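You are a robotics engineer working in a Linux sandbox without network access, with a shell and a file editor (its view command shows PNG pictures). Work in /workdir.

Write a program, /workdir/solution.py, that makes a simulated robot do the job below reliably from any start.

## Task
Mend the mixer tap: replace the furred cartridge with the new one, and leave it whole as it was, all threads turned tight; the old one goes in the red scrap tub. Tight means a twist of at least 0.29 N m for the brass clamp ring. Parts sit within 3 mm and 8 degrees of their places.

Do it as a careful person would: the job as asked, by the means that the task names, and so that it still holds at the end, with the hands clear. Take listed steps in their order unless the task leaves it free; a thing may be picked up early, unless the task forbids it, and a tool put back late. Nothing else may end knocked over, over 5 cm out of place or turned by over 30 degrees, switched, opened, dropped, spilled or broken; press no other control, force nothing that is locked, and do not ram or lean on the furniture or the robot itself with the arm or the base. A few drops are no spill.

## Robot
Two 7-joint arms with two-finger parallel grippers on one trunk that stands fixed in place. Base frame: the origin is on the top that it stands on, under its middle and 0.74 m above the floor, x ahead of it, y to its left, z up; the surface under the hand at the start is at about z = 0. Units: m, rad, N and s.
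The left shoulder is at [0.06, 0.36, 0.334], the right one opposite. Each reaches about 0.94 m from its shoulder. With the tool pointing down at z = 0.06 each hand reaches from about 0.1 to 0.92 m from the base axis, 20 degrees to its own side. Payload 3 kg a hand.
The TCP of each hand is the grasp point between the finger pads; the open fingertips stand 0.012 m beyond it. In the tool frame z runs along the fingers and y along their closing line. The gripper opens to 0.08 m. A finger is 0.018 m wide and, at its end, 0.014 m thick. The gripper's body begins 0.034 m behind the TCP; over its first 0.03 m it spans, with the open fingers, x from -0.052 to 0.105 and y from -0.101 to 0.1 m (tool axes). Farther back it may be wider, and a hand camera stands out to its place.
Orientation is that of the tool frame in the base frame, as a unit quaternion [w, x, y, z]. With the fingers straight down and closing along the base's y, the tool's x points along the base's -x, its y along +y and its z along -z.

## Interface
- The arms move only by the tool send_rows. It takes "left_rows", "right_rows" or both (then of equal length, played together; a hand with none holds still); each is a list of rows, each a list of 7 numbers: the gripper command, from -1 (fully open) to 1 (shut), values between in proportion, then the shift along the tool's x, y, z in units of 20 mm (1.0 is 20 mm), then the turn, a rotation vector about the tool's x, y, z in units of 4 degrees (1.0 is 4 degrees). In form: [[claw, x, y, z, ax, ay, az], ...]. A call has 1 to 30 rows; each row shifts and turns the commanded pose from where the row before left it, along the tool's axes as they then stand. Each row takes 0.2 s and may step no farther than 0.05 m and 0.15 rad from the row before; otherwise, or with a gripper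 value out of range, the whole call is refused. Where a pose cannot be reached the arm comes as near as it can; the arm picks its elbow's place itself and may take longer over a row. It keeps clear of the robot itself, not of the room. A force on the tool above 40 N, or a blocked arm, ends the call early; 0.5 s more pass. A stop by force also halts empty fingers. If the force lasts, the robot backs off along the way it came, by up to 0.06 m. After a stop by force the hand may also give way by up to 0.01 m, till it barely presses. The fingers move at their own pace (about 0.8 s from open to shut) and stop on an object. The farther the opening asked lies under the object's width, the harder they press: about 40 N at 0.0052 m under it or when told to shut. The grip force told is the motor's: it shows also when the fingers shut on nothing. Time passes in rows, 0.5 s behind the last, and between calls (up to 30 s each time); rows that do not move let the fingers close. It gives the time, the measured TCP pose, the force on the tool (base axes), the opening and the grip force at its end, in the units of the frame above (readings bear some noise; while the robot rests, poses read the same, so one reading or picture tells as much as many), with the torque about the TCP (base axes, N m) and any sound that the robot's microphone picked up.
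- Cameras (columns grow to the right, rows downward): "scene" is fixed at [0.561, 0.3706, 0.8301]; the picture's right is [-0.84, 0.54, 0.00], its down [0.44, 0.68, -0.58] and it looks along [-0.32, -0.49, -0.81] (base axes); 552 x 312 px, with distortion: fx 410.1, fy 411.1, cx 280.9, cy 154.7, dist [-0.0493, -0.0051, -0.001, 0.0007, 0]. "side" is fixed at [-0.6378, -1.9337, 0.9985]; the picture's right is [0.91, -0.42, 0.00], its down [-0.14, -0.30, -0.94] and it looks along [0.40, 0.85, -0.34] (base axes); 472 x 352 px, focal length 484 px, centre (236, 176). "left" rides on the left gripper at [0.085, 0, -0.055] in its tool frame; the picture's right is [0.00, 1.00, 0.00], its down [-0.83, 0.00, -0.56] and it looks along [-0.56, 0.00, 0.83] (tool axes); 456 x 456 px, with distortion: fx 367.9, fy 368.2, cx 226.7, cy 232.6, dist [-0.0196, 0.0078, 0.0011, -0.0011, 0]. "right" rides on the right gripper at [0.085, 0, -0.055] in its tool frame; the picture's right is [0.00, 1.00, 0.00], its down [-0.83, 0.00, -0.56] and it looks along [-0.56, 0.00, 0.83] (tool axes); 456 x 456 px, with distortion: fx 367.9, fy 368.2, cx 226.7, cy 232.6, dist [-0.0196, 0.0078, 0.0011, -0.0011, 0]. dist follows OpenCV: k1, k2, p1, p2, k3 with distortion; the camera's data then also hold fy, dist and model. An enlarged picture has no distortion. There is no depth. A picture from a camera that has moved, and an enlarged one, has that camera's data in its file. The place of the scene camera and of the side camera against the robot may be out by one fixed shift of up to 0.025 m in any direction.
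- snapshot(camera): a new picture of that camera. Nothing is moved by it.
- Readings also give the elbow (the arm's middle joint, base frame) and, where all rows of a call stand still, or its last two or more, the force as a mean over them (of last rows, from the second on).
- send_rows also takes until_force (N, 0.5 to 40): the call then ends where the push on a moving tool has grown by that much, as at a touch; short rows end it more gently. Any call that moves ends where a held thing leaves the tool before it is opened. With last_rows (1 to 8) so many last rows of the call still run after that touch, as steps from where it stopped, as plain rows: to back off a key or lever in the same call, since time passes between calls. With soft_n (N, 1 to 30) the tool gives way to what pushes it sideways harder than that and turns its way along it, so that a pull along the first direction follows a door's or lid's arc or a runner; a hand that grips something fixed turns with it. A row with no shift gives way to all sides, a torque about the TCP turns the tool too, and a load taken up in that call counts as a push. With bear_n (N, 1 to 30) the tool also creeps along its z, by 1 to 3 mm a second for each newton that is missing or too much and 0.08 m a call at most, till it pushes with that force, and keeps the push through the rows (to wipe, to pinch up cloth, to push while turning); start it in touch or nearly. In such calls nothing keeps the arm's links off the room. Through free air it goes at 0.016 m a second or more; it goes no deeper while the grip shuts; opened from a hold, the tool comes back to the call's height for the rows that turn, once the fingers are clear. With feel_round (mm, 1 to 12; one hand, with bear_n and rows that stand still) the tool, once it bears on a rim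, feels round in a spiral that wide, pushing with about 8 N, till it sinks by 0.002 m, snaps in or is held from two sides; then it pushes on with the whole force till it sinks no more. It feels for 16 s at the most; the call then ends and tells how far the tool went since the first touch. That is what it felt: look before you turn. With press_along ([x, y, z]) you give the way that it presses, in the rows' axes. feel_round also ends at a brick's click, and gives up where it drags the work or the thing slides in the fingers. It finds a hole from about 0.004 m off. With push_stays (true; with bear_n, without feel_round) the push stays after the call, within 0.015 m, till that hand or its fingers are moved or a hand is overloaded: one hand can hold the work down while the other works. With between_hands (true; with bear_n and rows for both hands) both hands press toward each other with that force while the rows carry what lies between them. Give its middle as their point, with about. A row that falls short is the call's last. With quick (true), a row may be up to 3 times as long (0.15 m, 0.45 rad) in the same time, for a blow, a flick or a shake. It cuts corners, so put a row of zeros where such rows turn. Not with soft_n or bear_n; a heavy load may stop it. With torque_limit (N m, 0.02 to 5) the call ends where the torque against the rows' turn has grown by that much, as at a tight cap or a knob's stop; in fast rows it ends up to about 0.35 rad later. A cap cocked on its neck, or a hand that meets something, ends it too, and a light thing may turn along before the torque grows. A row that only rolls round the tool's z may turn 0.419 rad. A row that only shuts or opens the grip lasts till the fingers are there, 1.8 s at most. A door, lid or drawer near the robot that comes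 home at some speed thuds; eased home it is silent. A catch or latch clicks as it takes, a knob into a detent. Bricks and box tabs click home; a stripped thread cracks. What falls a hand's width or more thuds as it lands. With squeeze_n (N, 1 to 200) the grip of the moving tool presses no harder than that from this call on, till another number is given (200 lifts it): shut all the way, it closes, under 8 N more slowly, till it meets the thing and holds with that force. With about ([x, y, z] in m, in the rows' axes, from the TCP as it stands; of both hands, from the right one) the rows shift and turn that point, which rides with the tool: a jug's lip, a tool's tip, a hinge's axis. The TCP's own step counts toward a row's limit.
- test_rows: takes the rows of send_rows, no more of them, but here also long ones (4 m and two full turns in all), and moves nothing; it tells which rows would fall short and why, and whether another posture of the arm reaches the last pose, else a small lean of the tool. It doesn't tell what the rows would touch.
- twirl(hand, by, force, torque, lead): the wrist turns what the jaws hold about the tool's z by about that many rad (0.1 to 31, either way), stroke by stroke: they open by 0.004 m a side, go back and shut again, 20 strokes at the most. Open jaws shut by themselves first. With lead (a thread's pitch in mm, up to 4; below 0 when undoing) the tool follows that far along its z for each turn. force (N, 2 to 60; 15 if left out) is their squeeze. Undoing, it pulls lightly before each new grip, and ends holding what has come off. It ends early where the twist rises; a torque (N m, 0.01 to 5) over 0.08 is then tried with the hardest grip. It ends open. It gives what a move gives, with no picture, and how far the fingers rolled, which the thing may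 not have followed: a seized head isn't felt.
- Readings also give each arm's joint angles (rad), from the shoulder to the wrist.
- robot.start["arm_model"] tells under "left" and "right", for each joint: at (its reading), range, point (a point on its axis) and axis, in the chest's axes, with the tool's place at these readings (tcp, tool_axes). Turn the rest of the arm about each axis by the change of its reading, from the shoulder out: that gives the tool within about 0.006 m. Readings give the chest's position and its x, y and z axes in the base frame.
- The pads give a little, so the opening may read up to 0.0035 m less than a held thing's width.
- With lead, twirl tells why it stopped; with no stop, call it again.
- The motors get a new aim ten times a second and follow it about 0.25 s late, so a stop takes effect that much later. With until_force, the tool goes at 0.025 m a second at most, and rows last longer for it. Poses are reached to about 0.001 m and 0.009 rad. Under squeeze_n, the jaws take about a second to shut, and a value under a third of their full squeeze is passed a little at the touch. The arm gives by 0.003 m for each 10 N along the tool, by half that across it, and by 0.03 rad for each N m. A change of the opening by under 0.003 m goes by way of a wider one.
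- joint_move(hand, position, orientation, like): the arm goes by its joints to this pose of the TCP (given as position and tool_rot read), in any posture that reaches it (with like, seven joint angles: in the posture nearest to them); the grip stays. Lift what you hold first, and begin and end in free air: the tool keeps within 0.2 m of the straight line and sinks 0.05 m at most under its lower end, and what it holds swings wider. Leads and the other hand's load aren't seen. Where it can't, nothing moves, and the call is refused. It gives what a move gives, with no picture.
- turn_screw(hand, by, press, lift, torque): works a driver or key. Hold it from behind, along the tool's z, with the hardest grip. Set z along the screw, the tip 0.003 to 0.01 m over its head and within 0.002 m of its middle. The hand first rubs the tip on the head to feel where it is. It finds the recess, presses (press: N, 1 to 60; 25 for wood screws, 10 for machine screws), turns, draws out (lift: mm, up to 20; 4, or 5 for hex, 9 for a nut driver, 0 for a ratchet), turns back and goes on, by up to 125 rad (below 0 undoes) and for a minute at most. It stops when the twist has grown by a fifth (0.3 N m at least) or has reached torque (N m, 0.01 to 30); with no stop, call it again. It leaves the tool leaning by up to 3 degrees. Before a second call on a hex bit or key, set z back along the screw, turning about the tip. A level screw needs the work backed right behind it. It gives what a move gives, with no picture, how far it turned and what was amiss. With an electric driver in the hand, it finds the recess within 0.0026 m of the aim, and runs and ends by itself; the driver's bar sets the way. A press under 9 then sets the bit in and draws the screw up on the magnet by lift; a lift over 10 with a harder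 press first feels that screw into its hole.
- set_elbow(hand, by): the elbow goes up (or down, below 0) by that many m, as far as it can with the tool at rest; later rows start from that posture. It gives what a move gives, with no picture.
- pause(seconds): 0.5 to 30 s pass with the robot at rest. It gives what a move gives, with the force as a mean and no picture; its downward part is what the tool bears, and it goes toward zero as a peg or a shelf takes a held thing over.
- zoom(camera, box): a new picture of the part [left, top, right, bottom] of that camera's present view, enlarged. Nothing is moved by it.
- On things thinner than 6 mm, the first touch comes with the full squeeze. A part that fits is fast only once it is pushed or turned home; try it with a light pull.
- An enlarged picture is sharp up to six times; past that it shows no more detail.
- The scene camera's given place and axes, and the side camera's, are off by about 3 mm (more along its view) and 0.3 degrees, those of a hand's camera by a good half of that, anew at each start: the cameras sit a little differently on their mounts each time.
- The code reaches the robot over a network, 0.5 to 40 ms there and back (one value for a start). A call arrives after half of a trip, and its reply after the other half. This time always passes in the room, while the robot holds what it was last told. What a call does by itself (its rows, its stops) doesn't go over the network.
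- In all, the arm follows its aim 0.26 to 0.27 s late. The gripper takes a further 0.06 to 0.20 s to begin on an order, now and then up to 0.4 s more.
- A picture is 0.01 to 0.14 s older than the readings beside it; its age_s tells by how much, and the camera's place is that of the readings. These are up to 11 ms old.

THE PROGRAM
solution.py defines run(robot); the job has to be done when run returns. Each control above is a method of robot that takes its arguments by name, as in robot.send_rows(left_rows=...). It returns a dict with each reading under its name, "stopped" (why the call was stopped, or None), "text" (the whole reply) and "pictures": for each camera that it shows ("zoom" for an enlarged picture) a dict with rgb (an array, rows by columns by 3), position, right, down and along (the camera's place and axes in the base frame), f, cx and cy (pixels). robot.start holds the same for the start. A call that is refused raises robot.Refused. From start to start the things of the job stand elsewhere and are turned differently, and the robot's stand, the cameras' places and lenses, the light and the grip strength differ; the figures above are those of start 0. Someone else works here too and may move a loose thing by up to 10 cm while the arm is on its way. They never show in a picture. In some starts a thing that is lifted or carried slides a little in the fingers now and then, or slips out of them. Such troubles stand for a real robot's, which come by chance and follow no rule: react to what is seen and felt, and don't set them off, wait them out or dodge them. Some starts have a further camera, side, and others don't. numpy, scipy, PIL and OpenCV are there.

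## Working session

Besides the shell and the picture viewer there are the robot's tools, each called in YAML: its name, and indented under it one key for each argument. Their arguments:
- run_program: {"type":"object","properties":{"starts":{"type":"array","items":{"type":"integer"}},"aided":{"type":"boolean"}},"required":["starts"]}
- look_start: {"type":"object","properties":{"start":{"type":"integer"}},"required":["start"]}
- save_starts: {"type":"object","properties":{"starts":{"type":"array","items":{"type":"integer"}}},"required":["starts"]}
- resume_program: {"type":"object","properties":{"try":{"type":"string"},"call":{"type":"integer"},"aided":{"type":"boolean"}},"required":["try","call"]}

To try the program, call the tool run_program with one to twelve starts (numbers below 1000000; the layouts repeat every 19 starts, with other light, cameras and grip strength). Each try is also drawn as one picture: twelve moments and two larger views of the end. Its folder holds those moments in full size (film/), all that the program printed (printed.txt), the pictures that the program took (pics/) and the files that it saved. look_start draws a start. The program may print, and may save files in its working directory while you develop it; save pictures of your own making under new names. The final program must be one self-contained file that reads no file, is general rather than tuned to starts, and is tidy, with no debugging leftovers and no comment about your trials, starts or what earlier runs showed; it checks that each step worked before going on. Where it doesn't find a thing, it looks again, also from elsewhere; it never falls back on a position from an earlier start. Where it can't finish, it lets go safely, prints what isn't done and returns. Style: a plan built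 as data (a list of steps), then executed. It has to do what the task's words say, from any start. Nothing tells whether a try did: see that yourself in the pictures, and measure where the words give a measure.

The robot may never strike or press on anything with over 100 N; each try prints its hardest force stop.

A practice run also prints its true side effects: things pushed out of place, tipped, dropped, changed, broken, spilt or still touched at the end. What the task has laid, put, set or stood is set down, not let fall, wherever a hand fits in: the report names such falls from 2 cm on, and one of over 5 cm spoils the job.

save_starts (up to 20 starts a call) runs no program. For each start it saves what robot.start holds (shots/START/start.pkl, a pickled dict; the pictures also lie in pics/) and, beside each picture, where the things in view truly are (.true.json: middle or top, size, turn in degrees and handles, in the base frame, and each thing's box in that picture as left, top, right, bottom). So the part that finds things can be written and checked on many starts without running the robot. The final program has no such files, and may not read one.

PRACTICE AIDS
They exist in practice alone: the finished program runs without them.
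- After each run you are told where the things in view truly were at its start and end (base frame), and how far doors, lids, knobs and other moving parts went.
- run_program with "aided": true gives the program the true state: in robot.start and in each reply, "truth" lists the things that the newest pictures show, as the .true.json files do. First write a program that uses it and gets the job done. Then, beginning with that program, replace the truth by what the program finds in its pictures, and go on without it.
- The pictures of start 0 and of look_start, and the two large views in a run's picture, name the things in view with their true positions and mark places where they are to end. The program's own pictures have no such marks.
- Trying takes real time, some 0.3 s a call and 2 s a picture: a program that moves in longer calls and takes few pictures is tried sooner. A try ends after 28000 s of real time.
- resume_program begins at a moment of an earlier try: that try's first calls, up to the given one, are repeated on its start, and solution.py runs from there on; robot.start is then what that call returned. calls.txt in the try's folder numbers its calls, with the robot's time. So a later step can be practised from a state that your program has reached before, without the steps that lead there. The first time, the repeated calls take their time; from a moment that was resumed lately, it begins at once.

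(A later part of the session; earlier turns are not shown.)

```bash
cd /workdir; cat src/60_hand.py src/90_plan.py
```

```text
# ---------------------------------------------------------------- moving and looking

OVER_TAP = 0.2
HUBS = ((0.24, -0.1), (0.27, 0.02), (0.33, -0.15))
VIEWPOINTS = (((0.33, 0.12, 0.58), -45, 28), ((0.21, -0.08, 0.58), -80, 26), ((0.28, -0.16, 0.52), -70, 24),
              ((0.5, 0.05, 0.56), -35, 26), ((0.42, 0.36, 0.58), 0, 26))
ELBOW_SWING = 35.0
SLIGHT, DEEPEST = 0.02, 0.09        # intrusions into the room that is kept round unknown things


class Hand:
    """The working hand: it finds its way through the room, looks about and holds a part.

    The held part's spot is given in the tool frame, as its foot; its twist is its yaw less the hand's.
    It stands level when the hand has the pitch at which it was taken.
    """

    def __init__(self, robot, arm, room):
        self.robot, self.arm, self.room = robot, arm, room
        self.mount = np.zeros(6)
        self.held = None
        self.foot = np.zeros(3)
        self.twist = self.pitch = 0.0
        self.opening = 0.08
        self.failed_grips = []
        self.daring = DEEPEST   # how deep it may reach into the room that is kept round unknown things

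    def points(self, poses):
        """Points that span the hand and its load, at each of these poses."""
        own = hand_points(self.opening)
        if self.held:
            level = axes(pose_at((0, 0), 0, 0, self.pitch))
            own = np.r_[own, self.foot + self.held.outline(np.r_[0, 0, 0, self.twist]) @ level]
        return np.array([pose[:3] + own @ axes(pose).T for pose in poses])

    def pose_for(self, spot, yaw):
        """The pose at which the held part stands on a spot."""
        pose = pose_at(spot, spot[2], yaw, self.pitch)
        pose[:3] -= axes(pose) @ self.foot
        return pose

    def held_spot(self, pose):
        return np.r_[pose[:3] + axes(pose) @ self.foot, pose[3] + self.twist]

    def yaws(self, xy):
        """The yaws to try at a place, the easiest first."""
        natural = self.arm.natural_yaw(xy)
        return [natural + self.arm.outward * turn for turn in sorted(range(-150, 121, 10), key=lambda t: abs(t + 2))]

    def level_way(self, *poses):
        """These poses at the lowest common height at which the way through them is clear; None if there is none."""
        for z in sorted({max(least, *(pose[2] for pose in poses)) for least in (0.15, OVER_TAP, 0.26, 0.34)}):
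            way = [changed(pose, z=z) for pose in poses]
            known, strange = self.room.clearance(self.points(subdivide(way, 0.015, 8)))
            if known > 0.011 and (strange == 0 or z >= 0.26):
                return way
        return None

    def routes(self, goal):
        """Ways to a pose that clear the known obstacles: up, across (straight or by a hub) and down."""
        here = self.arm.aim
        if straight := self.level_way(here, goal):
            yield straight + [goal]
        for hub in HUBS:
            arrival, departure = (pose_at(hub, 0.0, pose[3]) for pose in (here, goal))
            if (first := self.level_way(here, arrival)) and (second := self.level_way(arrival, departure, goal)):
                yield first + second + [goal]

    def clear_choices(self, choices, ignoring):
        """The choices (lists of poses) that are clear. Last come those that are tight, near the unknown or failed before."""
        doubtful = []
        for choice in choices:
            known, strange = self.room.clearance(self.points(subdivide(choice, 0.02, 8)), ignoring)
            failed = sum(any(norm(pose[:3] - bad[:3]) < 0.006 and norm(pose[3:] - bad[3:]) < 6 for pose in choice)
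                         for bad in self.failed_grips)
            if known > 0.01 and strange <= min(SLIGHT, self.daring) and not failed:
                yield choice
            elif known > 0.002 and failed < 3 and strange <= self.daring:
                doubtful.append((strange + 5 * max(0.01 - known, 0) + 0.1 * failed, choice))
        yield from (choice for _, choice in sorted(doubtful, key=lambda entry: entry[0]))

    def find_way(self, choices, ignoring=()):
        """The first choice that is clear and in reach, and the route to it; None if there is none."""
        for choice in self.clear_choices(choices, ignoring):
            play = [changed(choice[-1], yaw=choice[-1][3] + turn) for turn in (4, -4)]
            near = norm(choice[0][:2] - self.arm.aim[:2]) < 0.004 and abs(choice[0][3] - self.arm.aim[3]) < 6
            for route in [[choice[0]]] if near else self.routes(choice[0]):
                if not self.arm.rehearse(route + choice[1:] + play)[1]:
                    return choice, route
        return None

    def go(self, choices, ignoring=(), purpose="there"):
        """Goes to the first pose of the first choice that can be carried out, and gives that choice."""
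        choices = list(islice(self.clear_choices(choices, ignoring), 80))
        self.mend_posture()
        for attempt in range(3 if choices else 0):
            way = self.find_way(choices, ignoring)
            if way and self.follow(way[1][:-1]) and self.descend(way[1][-1]):
                return way[0]
            if (attempt and not way) or not (self.go_to_hub() or way):
                break
        raise NoWay(f"no way {purpose}")

    def go_to_hub(self):
        for hub in HUBS:
            way = self.find_way([[pose_at(hub, 0.32, self.arm.natural_yaw(hub))]])
            if way and self.follow(way[1]):
                self.mend_posture(tolerance=0.0)
                return True
        return False

    def mend_posture(self, tolerance=0.5):
        """Brings the elbow back to its place if it has wandered off."""
        if self.arm.aim[2] >= OVER_TAP + 0.06:
            joints = self.arm.posture(self.arm.aim, ELBOW_SWING)
            if joints is not None and abs(joints - self.arm.read("joint angles")).max() > tolerance:
                self.arm.jump(self.arm.aim, joints)

    def follow(self, path, **options):
        """Goes along a path through free air. Tells whether all of it was in reach."""
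        arrived = self.arm.move(*path, **options)
        self.check_hold()
        if self.arm.stopped and not arrived:
            raise Trouble(self.arm.stopped)
        return arrived

    def intrusion(self, poses):
        """How deep the hand reaches into the room that is kept round unknown things."""
        return self.room.clearance(self.points(poses))[1]

    def descend(self, goal):
        """Goes straight to a pose; by feel, if something unknown may be there. Tells whether it was in reach."""
        if self.intrusion([goal]) == 0:
            return self.follow([goal], step=0.025)
        if self.feel(goal, force=4, step=0.005):
            self.daring = max(self.intrusion([self.arm.aim]) - 0.01, 0.0)
            raise Trouble("the hand met something on its way down")
        return True

    def move(self, *path, **options):
        if not self.follow(path, **options):
            raise Trouble("a pose was out of reach")

    def feel(self, goal, force=3.0, step=0.001):
        """Goes straight to a pose, or till a touch. Tells whether it touched."""
        arrived = self.arm.move(goal, step=step, until_force=force)
        self.check_hold()
        return not arrived

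    def feel_down(self, z, **options):
        return self.feel(changed(self.arm.aim, z=z), **options)

    def bear(self, force):
        """Presses down for a moment, giving way to the sides."""
        self.arm.hold_still(7, bear_n=force, soft_n=1.5)
        self.arm.aim = self.arm.pose
        self.check_hold()

    def press_level(self):
        """Presses a part that hangs askew onto what is under it, till it sinks no more."""
        for _ in range(10):
            before = self.arm.pose[2]
            self.bear(7.0)
            if self.arm.pose[2] > before - 0.001:
                break

    def press_till_snap(self):
        for force in (14.0, 16.0, 20.0):
            if not self.arm.snapped:
                self.bear(force)

    def rise(self, z):
        if self.arm.aim[2] < z - 0.001:
            self.move(changed(self.arm.aim, z=min(z, self.arm.aim[2] + 0.012)), step=0.004)
            self.move(changed(self.arm.aim, z=z), step=0.015)

    def open(self, gap):
        self.held, self.opening = None, min(gap, 0.08)
        self.arm.fingers(self.opening)

    def shut_on(self, width):
        """Shuts the fingers, and tells whether they stand as wide as they should."""
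        self.arm.fingers(0.0)
        return -0.0036 < self.arm.gap - width < 0.003

    def take_hold(self, part, width):
        pose = self.arm.pose
        self.held, self.opening, part.place, part.misses = part, width, "hand", 0
        self.foot = axes(pose).T @ (part.spot[:3] - pose[:3]) * (1, 0, 1)
        self.twist, self.pitch = wrap(part.spot[3] - pose[3]), round(self.arm.aim[4] / 5) * 5.0

    @property
    def holds_square(self):
        """Whether the held part is upright and gripped from straight above, at its proper place."""
        return not self.held.fallen and self.pitch == 0 and self.opening == self.held.width

    def check_hold(self):
        """Raises trouble if the fingers have closed on a thinner place of the held part, or on nothing."""
        part = self.held
        if part and self.arm.gap < self.opening - 0.005:
            self.arm.hold_still(4)
            if self.arm.gap > 0.003:
                self.opening, self.foot = self.arm.gap, self.foot + (0.0, 0.0, 0.03)
                raise Trouble(f"the {part.name} has slid in the fingers")
            self.held, part.place, part.spot = None, "lost", self.held_spot(self.arm.pose) * (1, 1, 0, 1)
            raise Trouble(f"the {part.name} has left the fingers")

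    def look_at_load(self):
        """Notes how the held part has slid and turned in the fingers. Tells whether it is still seen to hang straight."""
        if not self.holds_square:
            return False
        view = self.snapshot()
        self.check_hold()
        if self.held.handle:
            believed = self.held_spot(self.arm.pose)
            spot = lever_by_dots(self.zoom(view, believed[:3] + HUB_TOP * UP, 0.02), believed[:3])
            if spot is not None and abs(turn := wrap(spot[3] - believed[3])) > 2.5:
                self.twist += turn
        shift, seen = measure_in_hand(view, self.held, self.arm.pose, self.foot, self.twist)
        if seen > 0.7 and norm(shift) > 0.002:
            self.foot = self.foot + shift
        return seen > 0.6

    def snapshot(self):
        self.arm.hold_still()
        return View(self.robot.snapshot(camera=self.arm.side)["pictures"][self.arm.side], self.mount)

    def zoom(self, view, point, radius):
        reply = self.robot.zoom(camera=self.arm.side, box=view.box_round(point, radius))
        return View(reply["pictures"]["zoom"], self.mount)

    def look_down_on(self, xy, height, turn=0.0):
        """A picture of a place on the table, from about that height."""
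        def poses():
            for back, yaw in product((0.05, 0.15), self.yaws(xy)[:9:2]):
                pose = pose_at(np.asarray(xy)[:2] - back * heading(yaw + turn), height, yaw + turn, 24 - 100 * back)
                yield [np.r_[pose[:3] - axes(pose) @ CAMERA_AT, pose[3:]]]

        self.go(poses(), purpose="to a viewpoint")
        return self.snapshot()

    def look_from(self, eye, yaw, pitch):
        pose = pose_at(eye, eye[2], yaw, pitch)
        pose[:3] -= axes(pose) @ CAMERA_AT
        joints = self.arm.posture(pose, ELBOW_SWING)
        if self.arm.aim[2] < 0.3:
            self.go_to_hub()
        if joints is None or self.arm.aim[2] < 0.3 or not self.arm.jump(pose, joints):
            self.go([[pose]], purpose="to a viewpoint")
        return self.snapshot()

    def views(self, near=None):
        """Pictures of the table, one by one: of a given place first, then from all viewpoints that are in reach."""
        looks = [] if near is None else [partial(self.look_down_on, near, 0.36), partial(self.look_down_on, near, 0.42, -60)]
        for look in looks + [partial(self.look_from, *viewpoint) for viewpoint in VIEWPOINTS]:
            try:
                yield look()
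            except NoWay:
                continue


# ---------------------------------------------------------------- the plan

PLAN = [
    ("move the other arm out of the way", Job.make_room, None),
    ("find the tap, the tub and the new cartridge", Job.survey, None),
    ("take off the lever", Job.take_off, "lever"),
    ("take off the chrome dome", Job.take_off, "dome"),
    ("take off the red stop ring", Job.take_off, "stop ring"),
    ("unscrew the brass clamp ring", Job.unscrew, "clamp ring"),
    ("put the furred cartridge in the scrap tub", Job.scrap, "old cartridge"),
    ("look at the new cartridge", Job.find, "new cartridge"),
    ("fit the new cartridge", Job.fit, "new cartridge"),
    ("set the brass clamp ring on its thread", Job.fit, "clamp ring"),
    ("tighten the brass clamp ring", Job.tighten, "clamp ring"),
    ("fit the red stop ring", Job.fit, "stop ring"),
    ("fit the chrome dome", Job.fit, "dome"),
    ("fit the lever", Job.fit, "lever"),
    ("take the hand away", Job.clear_hands, None),
]
ATTEMPTS = 8


def carry_out(job, action, part=None):
    """Does one step, trying again after trouble. Tells whether it worked."""
    for attempt in range(ATTEMPTS):
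        try:
            if attempt:
                job.back_off()
                job.put_aside(but=job.parts.get(part))
            action(job, job.parts[part]) if part else action(job)
            return True
        except Exception as trouble:
            print(f"  {trouble}")
    return False


def run(robot):
    job = Job(robot)
    for number, (name, action, part) in enumerate(PLAN):
        print(name)
        if not carry_out(job, action, part):
            carry_out(job, Job.clear_hands)
            print("Not done: " + "; ".join(step[0] for step in PLAN[number:]))
            return
    print("The tap is mended.")
```

```bash
cd /workdir; sed -n 1,340p src/70_job.py
```

```text
# ---------------------------------------------------------------- the job

PITCH = 0.0015
THREAD_RISE = 0.005
GOOD_FIT, FAIR_FIT, POOR_FIT = 0.55, 0.46, 0.34
DRAG = 0.07
TIPPING_HEIGHT = 0.045
TIPPING_TURNS = (-60, -100, 30, -20, -140, 70)
TIGHT = (0.38, 0.36, 0.34, 0.32, 0.3)
SEARCH = [((0, 0), 0), ((0, 0), 4), ((0, 0), -4)] + [(0.0016 * heading(a), 0) for a in (0, 180, 60, 240, 120, 300)]


def drawn_back(pose, distance):
    return np.r_[pose[:3] - distance * axes(pose)[:, 2], pose[3:]]


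def way_out(pose):
    """The poses by which a leaning hand leaves a part: back along the fingers, then up and upright."""
    back = drawn_back(pose, 0.05)
    return [back, changed(back, z=back[2] + 0.07, pitch=0.0)]


class Job:
    """The steps of the repair. Each goes by what is known of its part, so that it can be begun again."""

    def __init__(self, robot):
        self.parts = make_parts()
        self.arm, self.other = Arm(robot, "left"), Arm(robot, "right")
        self.room = Room(list(self.parts.values()), [self.arm.shoulder, self.other.shoulder])
        self.hand = Hand(robot, self.arm, self.room)
        self.least_views = 2
        self.window = None
        self.lever_yaw = None

    # ------------------------------------------------------------ looking

    def make_room(self):
        if not self.other.park():
            raise Trouble("the other arm did not get out of the way")

    def survey(self):
        """Finds the tap, the tub and the new cartridge, from as many viewpoints as it takes."""
        room, cartridge, views, best = self.room, self.parts["new cartridge"], [], 0.0
        for view in self.hand.views():
            views.append(view)
            room.learn_table(views)
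            for score, plate in find_plates(view):
                if score > best and (tap := self.read_direction(view, plate)) is not None:
                    best, room.tap = score, tap
            if (tub := find_tub(view)) is not None:
                room.tub = tub
            if places := likely_places(view, cartridge, room.table_tint):
                cartridge.spot = np.r_[places[0], 0.0]
            missing = any(found is None for found in (room.tap, room.tub, cartridge.spot))
            if len(views) >= self.least_views and not missing:
                break
        self.least_views += 1
        if not views or missing:
            raise Trouble("the tap, the tub or the new cartridge is nowhere to be seen")
        self.note_tap(room.tap)
        room.chart(views)
        self.measure_tap()

    def read_direction(self, view, plate):
        """The tap's spot from its plate and the dots on its lever; None if there are no dots over that plate."""
        hub = np.r_[plate[:2], DOTS[0, 2]]
        dots = find_dots(self.hand.zoom(view, hub, 0.06), hub, 0.018) if view.shows(hub, 12) else None
        return None if dots is None else np.r_[plate[:2], 0.0, wrap(plate[3], bearing(dots[1] - dots[0]) - 90, 180)]

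    def note_tap(self, tap):
        self.room.tap = tap
        for part in self.parts.values():
            if part.place == "tap":
                part.spot = self.seat_of(part)

    def seat_of(self, part):
        return self.room.tap + (0, 0, part.seat, 0)

    def in_tub(self, part):
        return part.place == "table" and self.room.ground(part.spot)[0] == "tub"

    def measure_tap(self):
        """Looks at the tap from several sides, as far round as there is room. That also tells how the camera sits."""
        tap, views = self.room.tap, []
        for turn in (50, 0, -50, -100):
            yaw = self.arm.natural_yaw(tap) + turn * self.arm.outward
            choices = [[pose_at(tap[:2] - back * heading(yaw + play), z, yaw + play, pitch)]
                       for play in (0, -0.3 * turn) for back, z, pitch in ((0.0, 0.27, 10), (0.06, 0.3, 8))]
            choice, route = self.hand.find_way(choices) or (None, None)
            if choice and self.hand.follow(route):
                views.append(self.hand.zoom(self.hand.snapshot(), tap[:3] + 0.03 * UP, 0.1))
            if turn < 0 and choice is not choices[0]:
                break
        tap, self.hand.mount = adjust_tap(views, tap)
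        self.note_tap(tap)

    def sees(self, view, part):
        """Whether a view shows a part lying loose. If so, its spot and the way it lies are noted."""
        room, anyhow = self.room, part.place == "lost" or part.fallen
        if (tub := find_tub(view)) is not None and norm(tub[:2] - room.tub[:2]) > 0.015:
            room.tub = tub
        places = [place for place in likely_places(view, part, room.table_tint, anyhow)
                  if room.admits(part, place) and not room.behind_tap(place, view.eye)]
        best = (max(FAIR_FIT - 0.06 * part.misses, POOR_FIT), None, None)
        for place in sorted(places[:6], key=lambda place: norm(place[:2] - part.spot[:2])):
            place[2] = room.ground(place)[1]
            close = self.hand.zoom(view, place + part.height / 2 * UP, 0.045 + part.handle / (2 if anyhow else 5))
            score, lie, spot = recognise(close, part, place)
            if lie and (score := score + room.credit(part, lie, spot)) > best[0] and room.admits(part, spot):
                best = (score, lie, spot)
            if best[0] > GOOD_FIT:
                break
        if best[1]:
            part.place, part.lie, part.spot = "table", *best[1:]
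        return bool(best[1])

    def sees_on_tap(self, part):
        """Whether a part is seen on the tap, from right above it. If so, its spot and the way it lies are noted."""
        spot = self.seat_of(part)
        close = self.hand.zoom(self.hand.snapshot(), spot[:3] + (part.height / 2 + 0.01) * UP, 0.05)
        if lean := recognise_lean(close, part, spot, self.room.table_tint):
            part.place, part.lie, part.spot = "tap", *lean
            return True
        if part.handle and (turned := measure(close, part, part.upright, spot)) is not None:
            spot[3] = wrap(turned[3], spot[3])
        rise, seen = measure_on_tap(close, part, spot)
        spot[2] += max(rise, 0.0)
        if seen < 0.66 or rise < -0.0025 or self.colour_share(close, part, part.rim(spot)) < 0.4:
            return False
        part.place, part.lie, part.spot = "tap", part.upright, spot
        return True

    def colour_share(self, view, part, points):
        return has_colour(view.colours(points), part.colour, self.room.table_tint).mean()

    def find(self, part):
        """Looks for a part all over the table and on the tap; on the tap first, if it was lost over it."""
        def on_table():
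            return any(self.sees(view, part) for view in self.hand.views(part.spot))

        def on_tap():
            self.hand.go(([pose_at(self.room.tap, OVER_TAP, yaw)] for yaw in self.tap_yaws(part)), ["tap"], "to the tap")
            return self.sees_on_tap(part)

        over_tap = norm(part.spot[:2] - self.room.tap[:2]) < 0.03
        if not (on_tap() or on_table() if over_tap else on_table() or on_tap()):
            part.place, part.misses = "lost", part.misses + 1
            raise Trouble(f"the {part.name} is nowhere to be seen")

    def look_for_tub(self):
        tubs = (find_tub(view) for view in self.hand.views(self.room.tub))
        self.room.tub = next((tub for tub in tubs if tub is not None), self.room.tub)

    # ------------------------------------------------------------ taking hold

    def grip_yaws(self, hold, spot):
        """The yaws at which the fingers can take a part on a spot, the easiest first."""
        if hold.play == 90:
            return self.hand.yaws(spot)
        turns = np.linspace(-hold.play, hold.play, 2 * int(np.ceil(hold.play / 10)) + 1)
        yaws = [(self.arm.yaw_near(spot[3] + hold.turn + half + turn, spot), turn) for half in (0, 180) for turn in turns]
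        return [yaw for yaw, _ in sorted(yaws, key=lambda pair: abs(pair[0] - self.arm.natural_yaw(spot)) + 2 * abs(pair[1]))]

    def tap_yaws(self, part):
        """The yaws at which the hand can work on an upright part at the tap, the surest first."""
        yaws = self.grip_yaws(part.hold, self.room.tap)
        if self.window is None:
            return yaws
        within = sorted((yaw for yaw in yaws if self.window[0] <= yaw <= self.window[1]),
                        key=lambda yaw: abs(yaw - np.mean(self.stroke_ends())))
        return [self.lever_yaw] + within if part.handle else within

    def close_on(self, part, goal, width):
        """Brings the open fingers round a part, along their own direction, and shuts them."""
        self.hand.failed_grips.append(goal)
        above = drawn_back(goal, part.block().top + 0.018 - goal[2])
        self.hand.descend(above)
        self.arm.settle(above, within=0.0012)
        if self.hand.feel(drawn_back(goal, 0.0015), force=4, step=0.005):
            raise Trouble(f"the fingers did not get round the {part.name}")
        self.arm.settle(goal)
        if not self.hand.shut_on(width):
            part.place = "lost"
            raise Trouble(f"the fingers did not find the {part.name}")
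        self.hand.failed_grips.pop()

    def grip_on_tap(self, part):
        hold, yaws = part.lie.holds[0], self.tap_yaws(part)
        if part.fallen:
            yaws = sorted(self.grip_yaws(hold, part.spot), key=lambda yaw: abs(yaw - hold.square_yaw(part.spot, yaw)))
        ways = [[changed(hold.pose(part.spot, yaw), z=OVER_TAP), *(hold.pose(part.spot, yaw + turn) for turn in (play, -play, 0))]
                for play, yaw in product((8, 0), yaws)]
        self.hand.open(hold.width + hold.spare - 0.004)
        self.close_on(part, self.hand.go(ways, ["tap"], "to the tap")[-1], hold.width)
        if part.handle:
            self.lever_yaw = self.arm.aim[3]

    def lift_off(self, part):
        start = self.arm.aim[2]
        self.hand.take_hold(part, part.lie.holds[0].width)
        if not self.arm.move(changed(self.arm.aim, z=start + 0.02), step=0.002, until_force=25):
            self.hand.check_hold()
            self.hand.feel_down(start)
            part.place, self.hand.held = "tap", None
            raise Trouble(f"the {part.name} does not come off")
        self.hand.rise(OVER_TAP)

    def ways_to_grip(self, part, twists):
        """The holds of a loose part, each with poses over and round it: a wanted twist first, a leaning hand last."""
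        lie, spot = part.lie, part.spot
        for pitches, hold in product(((0,), (25, -25, 45)), lie.holds):
            wanted = [self.arm.yaw_near(spot[3] - twist, spot) for twist in twists if hold is part.hold and pitches == (0,)]
            grips = [hold.pose(spot, yaw, pitch) for yaw, pitch in product(wanted + self.grip_yaws(hold, spot), pitches)
                     if not (pitch and lie.hinders(hold, spot, yaw, pitch))]
            yield hold, [[drawn_back(grip, part.block().top + 0.07 - grip[2]), grip] for grip in grips]

    def reach_for(self, part, plans):
        """Goes over a loose part, open for the first hold to which there is a way. Gives that hold and its pose.

        Ways that lead close to something unknown are tried last.
        """
        for risky in (False, True):
            for hold, ways in plans():
                self.hand.open(hold.width + hold.spare)
                ways = (way for way in ways if (self.hand.intrusion(way) > SLIGHT) == risky)
                with suppress(NoWay):
                    return hold, self.hand.go(ways, [part, self.room.ground(part.spot)[0]])[1]
        raise NoWay(f"no way to the {part.name}")

    def approach(self, part, plans):
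        """Reaches for a loose part till it is seen where the way leads. Gives the hold and its pose.

        A part that is hidden from there is taken on trust, once it has been seen from elsewhere to lie still.
        """
        trusted = False
        for _ in range(4):
            lie, spot = part.lie, part.spot
            hold, grip = self.reach_for(part, plans)
            if not (seen := self.sees(self.hand.snapshot(), part) or trusted):
                self.find(part)
            turn = wrap(part.spot[3] - spot[3]) * (lie.directed or (part.keyed and not self.in_tub(part)))
            still = part.lie is lie and norm(part.spot[:3] - spot[:3]) < hold.spare / 3 and abs(turn) < 5
            if seen and still:
                return hold, hold.pose(part.spot, grip[3] + turn * (hold is not part.hold), grip[4])
            if part.place != "table":
                break
            trusted = still
        raise Trouble(f"the {part.name} does not stay in one place")

    def pick_up(self, part, twists=()):
        hold, grip = self.approach(part, partial(self.ways_to_grip, part, twists))
        self.close_on(part, grip, hold.width)
        if part.lie.sideways:
            yaw = part.spot[3] + grip[3] - hold.square_yaw(part.spot, grip[3])
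            part.spot = np.r_[grip[:2] - hold.ahead * heading(yaw), part.spot[2], yaw]
        self.hand.take_hold(part, hold.width)
        self.hand.move(drawn_back(grip, 0.012), step=0.004)
        self.hand.move(drawn_back(grip, 0.05), step=0.015)

    def fetch(self, part, twists=()):
        """Gets a part into the hand, from the tap or from the table."""
        if part.place == "tap":
            self.grip_on_tap(part)
            self.lift_off(part)
        if part.place == "table":
            self.pick_up_or_free(part, twists)

    # ------------------------------------------------------------ getting at what lies in a tight place

    def pick_up_or_free(self, part, twists=()):
        """Picks a part up. Where there is no way to it, room is made for the next try."""
        try:
            self.pick_up(part, twists)
        except NoWay:
            if not self.in_tub(part) and not self.move_neighbour(part):
                self.drag(part)
            raise

    def move_neighbour(self, part):
        """Tells whether another part that stands in the way to the given one could be put elsewhere."""
        ground = self.room.ground(part.spot)[0]
        ways = [way for _, ways in self.ways_to_grip(part, ()) for way in ways]

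        def clear_ways(*ignoring):
            return len(list(self.hand.clear_choices(ways, [part, ground, *ignoring])))

        self.room.avoid(part.spot, 0.15)
        for other in self.room.parts:
            if other.place == "table" and not self.in_tub(other) and clear_ways(other) > clear_ways():
                with suppress(NoWay):
                    self.pick_up(other)
                    self.set_down(other)
                    return True
        return False

    def ways_to_drag(self, part):
        """Poses over and on a part, and those by which the shut fingertips draw it to where it has the most room."""
        room, ground = self.room, self.room.ground(part.spot)[0]

        def room_at(shift, *ignoring):
            points = part.outline(part.spot + shift[:4])
            known, strange = room.clearance(points, [part, *ignoring])
            return min(known, *(block.distance(points).min() + 0.03 for block in room.robot)) - strange

        shifts = [pose_at(DRAG * heading(angle), 0.0, 0.0) for angle in range(0, 360, 30)]
        shifts = [shift for shift in shifts if all(room_at(share * shift, ground, "spout") > 0 for share in (0.3, 0.6, 1.0))]
        touches = [pose_at(point, point[2] + least_height(pitch), yaw, pitch)
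                   for pitch, yaw, point in product((0, -25, 25, 45), self.hand.yaws(part.spot), part.crest())]
        touches = [touch for touch in touches if room.clearance(self.hand.points([touch]), [part])[0] > 0.002]
        for shift, touch in product(sorted(shifts, key=lambda shift: -room_at(shift, "plate"))[:5], touches[::1 + len(touches) // 60]):
            yield [drawn_back(touch, 0.06), touch, touch + shift, drawn_back(touch + shift, 0.06)]

    def drag(self, part):
        self.hand.open(0.0)
        _, touch, end, _ = self.hand.go(self.ways_to_drag(part), [part], f"to the {part.name}")
        self.hand.failed_grips.append(touch)
        part.place, part.spot = "lost", part.spot + (end - touch)[:4]
        if self.hand.feel(drawn_back(touch, 0.008), step=0.004) or self.hand.feel(drawn_back(touch, -0.008)):
            self.arm.move(self.arm.aim + end - touch, step=0.002, bear_n=4)
        self.hand.move(drawn_back(self.arm.aim, 0.06), step=0.01)

    # ------------------------------------------------------------ standing up what has fallen

    def recover(self, part):
        """Finds a lost part. One that rests askew on the tap is laid on the table."""
        if part.place == "lost":
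            self.find(part)
        if part.lie in part.leans:
            if part.place != "table":
                self.take_off(part)
            self.find(part)

    def stand_up(self, part):
        """Finds a lost part, and turns a fallen one onto its foot. Where there is no room for that, it is moved first."""
        for daring in (SLIGHT, DEEPEST, DEEPEST, DEEPEST):
            self.recover(part)
            if not part.fallen:
                return
            if part.place == "table":
```

```bash
cd /workdir; sed -n 341,690p src/70_job.py
```

```text
                try:
                    self.tip_over(part, daring)
                except NoWay:
                    self.pick_up_or_free(part)
            if part.place == "hand":
                self.set_down(part)
        raise Trouble(f"the {part.name} does not stand up")

    def ways_to_tip(self, part, spot, yaws, daring):
        """Poses over and round a fallen part, and those of the turns that stand it up.

        Daring is how deep the hand may reach into the room that is kept round unknown things.
        """
        for yaw in yaws:
            grip = part.lie.holds[0].pose(spot, yaw, part.lie.tips[0][0])
            way = [drawn_back(grip, 0.09), grip]
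            for start, end in part.lie.tips:
                way += [changed(grip, z=spot[2] + z, pitch=pitch)
                        for z, pitch in ((TIPPING_HEIGHT, start), (TIPPING_HEIGHT, end), (least_height(end), end))]
            known, strange = self.room.clearance(self.hand.points(way), [part, self.room.ground(spot)[0]])
            if known > 0.006 and strange <= daring and norm((drawn_back(way[-1], 0.21)[:3] - self.arm.shoulder)[:2]) > 0.36:
                yield way + way_out(way[-1])

    def tip_over(self, part, daring):
        def plans():
            lie, spot = part.lie, part.spot
            turns = (0,) if lie.sideways else (0, 180)
            yaws = [self.arm.yaw_near(spot[3] + turn, spot) for turn in turns] if lie.directed else self.hand.yaws(spot)
            yield lie.holds[0], self.ways_to_tip(part, spot, yaws * part.fallen, daring)

        hold, grip = self.approach(part, plans)
        ground = part.spot[2]
        self.close_on(part, grip, hold.width)
        part.place = "lost"
        for number, (start, end) in enumerate(part.lie.tips):
            if number:
                self.hand.move(changed(self.arm.aim, pitch=start))
                self.hand.shut_on(hold.width)
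            high = changed(self.arm.aim, z=ground + TIPPING_HEIGHT)
            self.hand.move(high, changed(high, pitch=end), step=0.006, turn=5)
            self.hand.feel_down(ground + least_height(end), force=2.5, step=0.0015)
            self.hand.open(hold.width + 0.009)
        self.hand.move(*way_out(self.arm.aim), step=0.005, turn=5)

    # ------------------------------------------------------------ setting down

    def lower_onto(self, z):
        """Lowers the held part till it stands. Tells whether that is at the given height, and not on something else."""
        def height():
            return self.hand.held_spot(self.arm.pose)[2] - z

        self.hand.look_at_load()
        if not (self.hand.feel_down(self.arm.pose[2] - height() + 0.006, step=0.005) or self.hand.feel_down(z + 0.006)):
            raise Trouble(f"nothing bears the {self.hand.held.name}")
        if height() < 0.007 or self.hand.look_at_load():
            return height() < 0.007
        self.hand.press_level()
        return True

    def let_go(self, place, z):
        part = self.hand.held
        part.place, part.spot = place, self.hand.held_spot(self.arm.pose)
        part.spot[2] = z
        self.hand.open(self.hand.opening + 0.018)
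        self.hand.rise(OVER_TAP if place == "tap" else part.block().top + 0.05)

    def free_places(self):
        """The bare places of the table, the handiest first."""
        places = patch((0.3, 0.0, 0.0), 0.36, 0.02).reshape(-1, 3)
        places = places[self.room.bare[self.room.index(places)]]
        reach, other_reach = (np.linalg.norm(places[:, :2] - arm.shoulder[:2], axis=1) for arm in (self.arm, self.other))
        awkward = sum(np.maximum(excess, 0) for excess in (0.4 - reach, reach - 0.62, 0.2 - places[:, 0], 0.3 - other_reach))
        crowded = sum(np.maximum(0.15 - other.block().distance(places), 0) for other in self.room.parts
                      if other.place == "table" and other.height > 0.05)
        return places[np.argsort(np.linalg.norm(places[:, :2] - self.room.tap[:2], axis=1) + 3 * awkward + 3 * crowded)]

    def fits_at(self, part, pose):
        return self.room.is_free(part, self.hand.held_spot(pose)) and self.room.clearance(self.hand.points([pose]))[0] > 0.012

    def ways_to_set_down(self, part, turn):
        """Poses over and on free places for the held part.

        The hand stands turned by the given angle there, and has room to take the part anew turned the other way.
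        """
        for place in self.free_places():
            for yaw in self.arm.natural_yaw(place) + turn + np.array([-10, -30, 10, -50, 30]) * self.arm.outward:
                if self.fits_at(part, pose := self.hand.pose_for(place, yaw)):
                    yield [changed(pose, z=pose[2] + 0.06), changed(pose, yaw=yaw - 2 * turn, pitch=0.0), pose]
                    break

    def ways_to_lay_down(self, part):
        """Poses over and on free places for a fallen part, and those that stand it up there."""
        for place, turn in product(self.free_places()[:400:3], TIPPING_TURNS):
            yaw = self.arm.natural_yaw(place) + turn * self.arm.outward
            pose = self.hand.pose_for(place, self.arm.yaw_near(yaw - self.hand.twist * part.lie.directed, place))
            if self.fits_at(part, pose):
                for way in self.ways_to_tip(part, np.r_[place, yaw], [yaw], DEEPEST - SLIGHT):
                    yield [changed(pose, z=pose[2] + 0.06), pose, *way]

    def set_down(self, part, turn=0.0):
        """Sets the held part down on bare table; a fallen one where there is room to stand it up, if that can be."""
        try:
            self.hand.go(islice(self.ways_to_lay_down(part), 40 * part.fallen))
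        except NoWay:
            self.hand.go(islice(self.ways_to_set_down(part, turn), 60), purpose="to a free place")
        if not self.lower_onto(0.0):
            self.room.avoid(self.arm.pose, 0.05)
            raise Trouble(f"something lies where the {part.name} was to go")
        self.let_go("table", 0.0)

    # ------------------------------------------------------------ taking apart

    def take_off(self, part):
        if part.place == "lost":
            self.find(part)
        if part.place != "table" or self.room.ground(part.spot)[0] != "table":
            self.fetch(part)
            self.set_down(part)

    def find_window(self):
        """Finds the yaws between which the hand can turn at the tap, both where it is and above."""
        here = self.arm.aim
        ends = [[self.arm.rehearse([changed(here, z=z), changed(here, z=z, yaw=here[3] + turn)])[0][3]
                 for z in (here[2], OVER_TAP)] for turn in (-140, 140)]
        self.window = (min(max(ends[0]) + 6, here[3]), max(min(ends[1]) - 6, here[3]))

    def stroke_ends(self):
        middle = np.clip(self.arm.natural_yaw(self.room.tap), self.window[0] + 75, self.window[1] - 75)
        return max(self.window[0], middle - 75), min(self.window[1], middle + 75)

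    def regrip(self, part, yaw):
        """Lets go of the ring on the tap and takes it again at another yaw."""
        self.hand.open(part.width + 0.012)
        self.hand.move(changed(self.arm.aim, yaw=yaw), turn=20)
        self.arm.settle(pose_at(part.spot, part.spot[2] + part.grip, yaw))
        if not self.hand.shut_on(part.width):
            raise Trouble(f"the fingers did not find the {part.name}")

    def stroke(self, part, start, end, **options):
        """Turns the ring from one yaw toward another. Tells whether it got there."""
        self.regrip(part, start)
        arrived = self.arm.move(changed(self.arm.aim, yaw=end), turn=11, **options)
        part.spot[2] = np.clip(part.spot[2] + PITCH * (self.arm.aim[3] - start) / 360, part.seat, part.seat + THREAD_RISE)
        return arrived

    def comes_free(self):
        """Whether the gripped part follows a light pull."""
        start = self.arm.pose[2]
        self.arm.move(changed(self.arm.aim, z=self.arm.aim[2] + 0.005), step=0.001, until_force=8)
        return self.arm.pose[2] > start + 0.003

    def unscrew(self, part):
        if part.place == "lost":
            self.find(part)
        if part.place == "tap":
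            self.grip_on_tap(part)
            self.find_window()
            low, high = self.stroke_ends()
            for _ in range(int(2200 / max(high - low, 30))):
                self.stroke(part, low, high)
                if part.spot[2] > part.seat + THREAD_RISE / 2 and self.comes_free():
                    part.spot[2] = self.arm.pose[2] - part.grip
                    self.hand.move(changed(self.arm.aim, yaw=(low + high) / 2), turn=11)
                    self.lift_off(part)
                    break
            else:
                raise Trouble(f"the {part.name} does not come off its thread")
        self.take_off(part)

    def over_tub(self):
        """Whether red, and hardly any bare table, is seen where the tub's floor should be."""
        view, floor = self.hand.snapshot(), placed(patch((0, 0, TUB_FLOOR), 1.0, 0.1) * (0.05, 0.035, 1), self.room.tub)
        seen = view.colours(floor)[view.shows(floor)]
        return np.mean(redness(seen) > 0.25) > 0.15 and np.mean(is_table(seen, self.room.table_tint)) < 0.08

    def scrap(self, part):
        self.recover(part)
        try:
            self.look_for_tub()
            self.fetch(part)
        except NoWay:
            if self.in_tub(part):
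                return
            raise
        floors = placed([(along, 0.0, TUB_FLOOR) for along in (0.0, 0.015, -0.015)], self.room.tub)
        poses = [self.hand.pose_for(floor, yaw) for floor in floors for yaw in self.hand.yaws(floor)]
        try:
            self.hand.go(([changed(pose, z=pose[2] + 0.06), pose] for pose in poses), ["tub"], "to the tub")
        except NoWay:
            self.set_down(part)
            raise
        if not (self.over_tub() and self.lower_onto(TUB_FLOOR)):
            raise Trouble("the tub is no longer in its place")
        self.let_go("table", TUB_FLOOR)
        self.look_for_tub()
        around = patch(part.spot[:3] + 0.02 * UP, 0.03, 0.002)
        if not self.in_tub(part) or self.colour_share(self.hand.snapshot(), part, around) < 0.06:
            part.place = "lost"
            raise Trouble(f"the {part.name} is not seen in the tub")

    # ------------------------------------------------------------ putting together

    def fit(self, part):
        seat = self.seat_of(part) + (0, 0, THREAD_RISE * part.threaded, 0)
        twists = [] if part.threaded else [seat[3] - yaw for yaw in self.tap_yaws(part)]
        self.stand_up(part)
        if self.in_tub(part):
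            self.take_off(part)
        self.fetch(part, twists)
        self.arm.snapped = False
        if not (self.bring_over_tap(part, seat) and self.hand.look_at_load() and self.push_home(part, seat)):
            self.hand.rise(OVER_TAP)
            self.set_down(part, min((wrap(twist - self.hand.twist) / 2 for twist in twists[:5]), key=abs, default=0.0))
            raise Trouble(f"the {part.name} has to be taken anew")
        if part.snaps:
            self.hand.press_till_snap()
        self.let_go("tap", seat[2])
        self.check_seat(part, seat)
        if part.snaps and not self.arm.snapped:
            self.press_with_fingertips(part)
            self.check_seat(part, seat)

    def bring_over_tap(self, part, seat):
        """Tells whether the part could be brought over its seat in the way that it is held."""
        if not self.hand.holds_square:
            return False
        yaws = [] if part.threaded else [self.arm.yaw_near(seat[3] - self.hand.twist, seat)]
        yaws += [] if part.keyed else self.tap_yaws(part)
        try:
            self.hand.go(([changed(pose, z=OVER_TAP), pose] for pose in (self.hand.pose_for(seat, yaw) for yaw in yaws)),
                         ["tap"], "to the tap")
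        except NoWay:
            return False
        return True

    def push_home(self, part, seat):
        """Lowers the held part onto its seat. Where it catches, it is lifted and tried a little to the side."""
        z = OVER_TAP - 0.012
        for shift, turn in SEARCH:
            yaw = wrap(seat[3] - self.hand.twist + turn, self.arm.aim[3]) if part.keyed else self.arm.aim[3]
            goal = self.hand.pose_for(seat + (*shift, 0, 0), yaw)
            self.arm.settle(changed(goal, z=z), within=0.0006)
            while True:
                self.hand.feel_down(goal[2] - 0.004, step=0.0015)
                caught = self.arm.pose[2]
                self.hand.bear(14.0 if part.snaps and caught < goal[2] + 0.012 else 5.0)
                if self.arm.pose[2] < goal[2] + 0.0025:
                    return True
                if self.arm.pose[2] > caught - 0.001:
                    break
            z = self.arm.pose[2] + 0.003
            self.hand.move(changed(self.arm.aim, z=z))
            if not self.hand.look_at_load():
                break
        return False

    def press_with_fingertips(self, part):
        top = part.spot[2] + part.height
        self.hand.open(part.bore)
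        self.arm.settle(pose_at(part.spot, top + 0.022, self.arm.aim[3]))
        self.hand.feel_down(top - 0.004)
        self.hand.press_till_snap()
        self.hand.rise(OVER_TAP)
        self.hand.open(0.07)
        if not self.arm.snapped:
            raise Trouble(f"the {part.name} does not snap on")

    def check_seat(self, part, seat):
        if not self.sees_on_tap(part):
            part.place = "lost"
            raise Trouble(f"the {part.name} is not seen on the tap")
        if part.spot[2] > seat[2] + 0.003 or abs(part.spot[3] - seat[3]) > 4.5:
            raise Trouble(f"the {part.name} does not sit right")
        part.spot = seat

    def tighten(self, part):
        self.grip_on_tap(part)
        low, high = self.stroke_ends()
        goals = list(TIGHT)
        for _ in range(int(2600 / max(high - low, 30))):
            if self.stroke(part, high, low, torque_limit=0.2):
                continue
            twist = self.twist_on(part, goals[0])
            if twist >= goals[0]:
                print(f"  tightened to {twist:.2f} N m")
                self.hand.open(part.width + 0.014)
                self.hand.move(changed(self.arm.aim, yaw=(low + high) / 2), turn=20)
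                self.hand.rise(OVER_TAP)
                self.check_seat(part, self.seat_of(part))
                return
            if twist > 0.2 and len(goals) > 1:
                goals.pop(0)
        raise Trouble(f"the {part.name} does not get tight")

    def twist_on(self, part, goal):
        """Turns the ring on in small steps till it bears a twist. Gives the highest steady twist that was felt."""
        low, high = self.stroke_ends()
        self.regrip(part, high)
        felt, best = [], 0.0
        for yaw in np.arange(high, max(low, high - 66), -1.5)[1:]:
            self.hand.move(changed(self.arm.aim, yaw=yaw))
            felt.append(self.arm.read("wrist_torque")[2])
            if np.mean(felt[-2:]) > goal:
                best = max(best, self.steady_twist())
            if best >= goal or (len(felt) > 20 and np.mean(felt) < 0.05):
                break
        return max(best, min(goal - 0.01, np.percentile(felt, 75)))

    def steady_twist(self):
        readings = []
        while len(readings) < 4 or (len(readings) < 10 and np.mean(readings) > 0.25):
            self.arm.hold_still(1)
            readings.append(self.arm.read("wrist_torque")[2])
        return np.mean(readings)

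    # ------------------------------------------------------------ getting clear

    def back_off(self):
        """Gets the hand up into free air after trouble, with what it holds; turned, if it cannot go straight up."""
        if not self.hand.held:
            self.hand.open(max(self.hand.opening, self.arm.gap + 0.012))
        top = changed(self.arm.aim, z=max(self.arm.aim[2], OVER_TAP), roll=0.0)
        goals = [changed(top, yaw=top[3] + turn) for turn in (0, 20, -20, 45, -45)]
        self.arm.move(next((goal for goal in goals if not self.arm.rehearse([goal])[1]), top), step=0.005, until_force=20)

    def put_aside(self, but=None):
        """Sets down what the hand holds, unless it is the given part; right below, if there is no way to a free place."""
        if self.hand.held not in (None, but):
            try:
                self.set_down(self.hand.held)
            except NoWay:
                self.hand.feel_down(least_height(self.arm.aim[4]), step=0.004)
                self.let_go("lost", 0.0)

    def clear_hands(self):
        self.put_aside()
        self.back_off()
        self.hand.open(0.08)
        self.arm.move(changed(self.arm.aim, z=max(self.arm.aim[2], 0.28)))
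```

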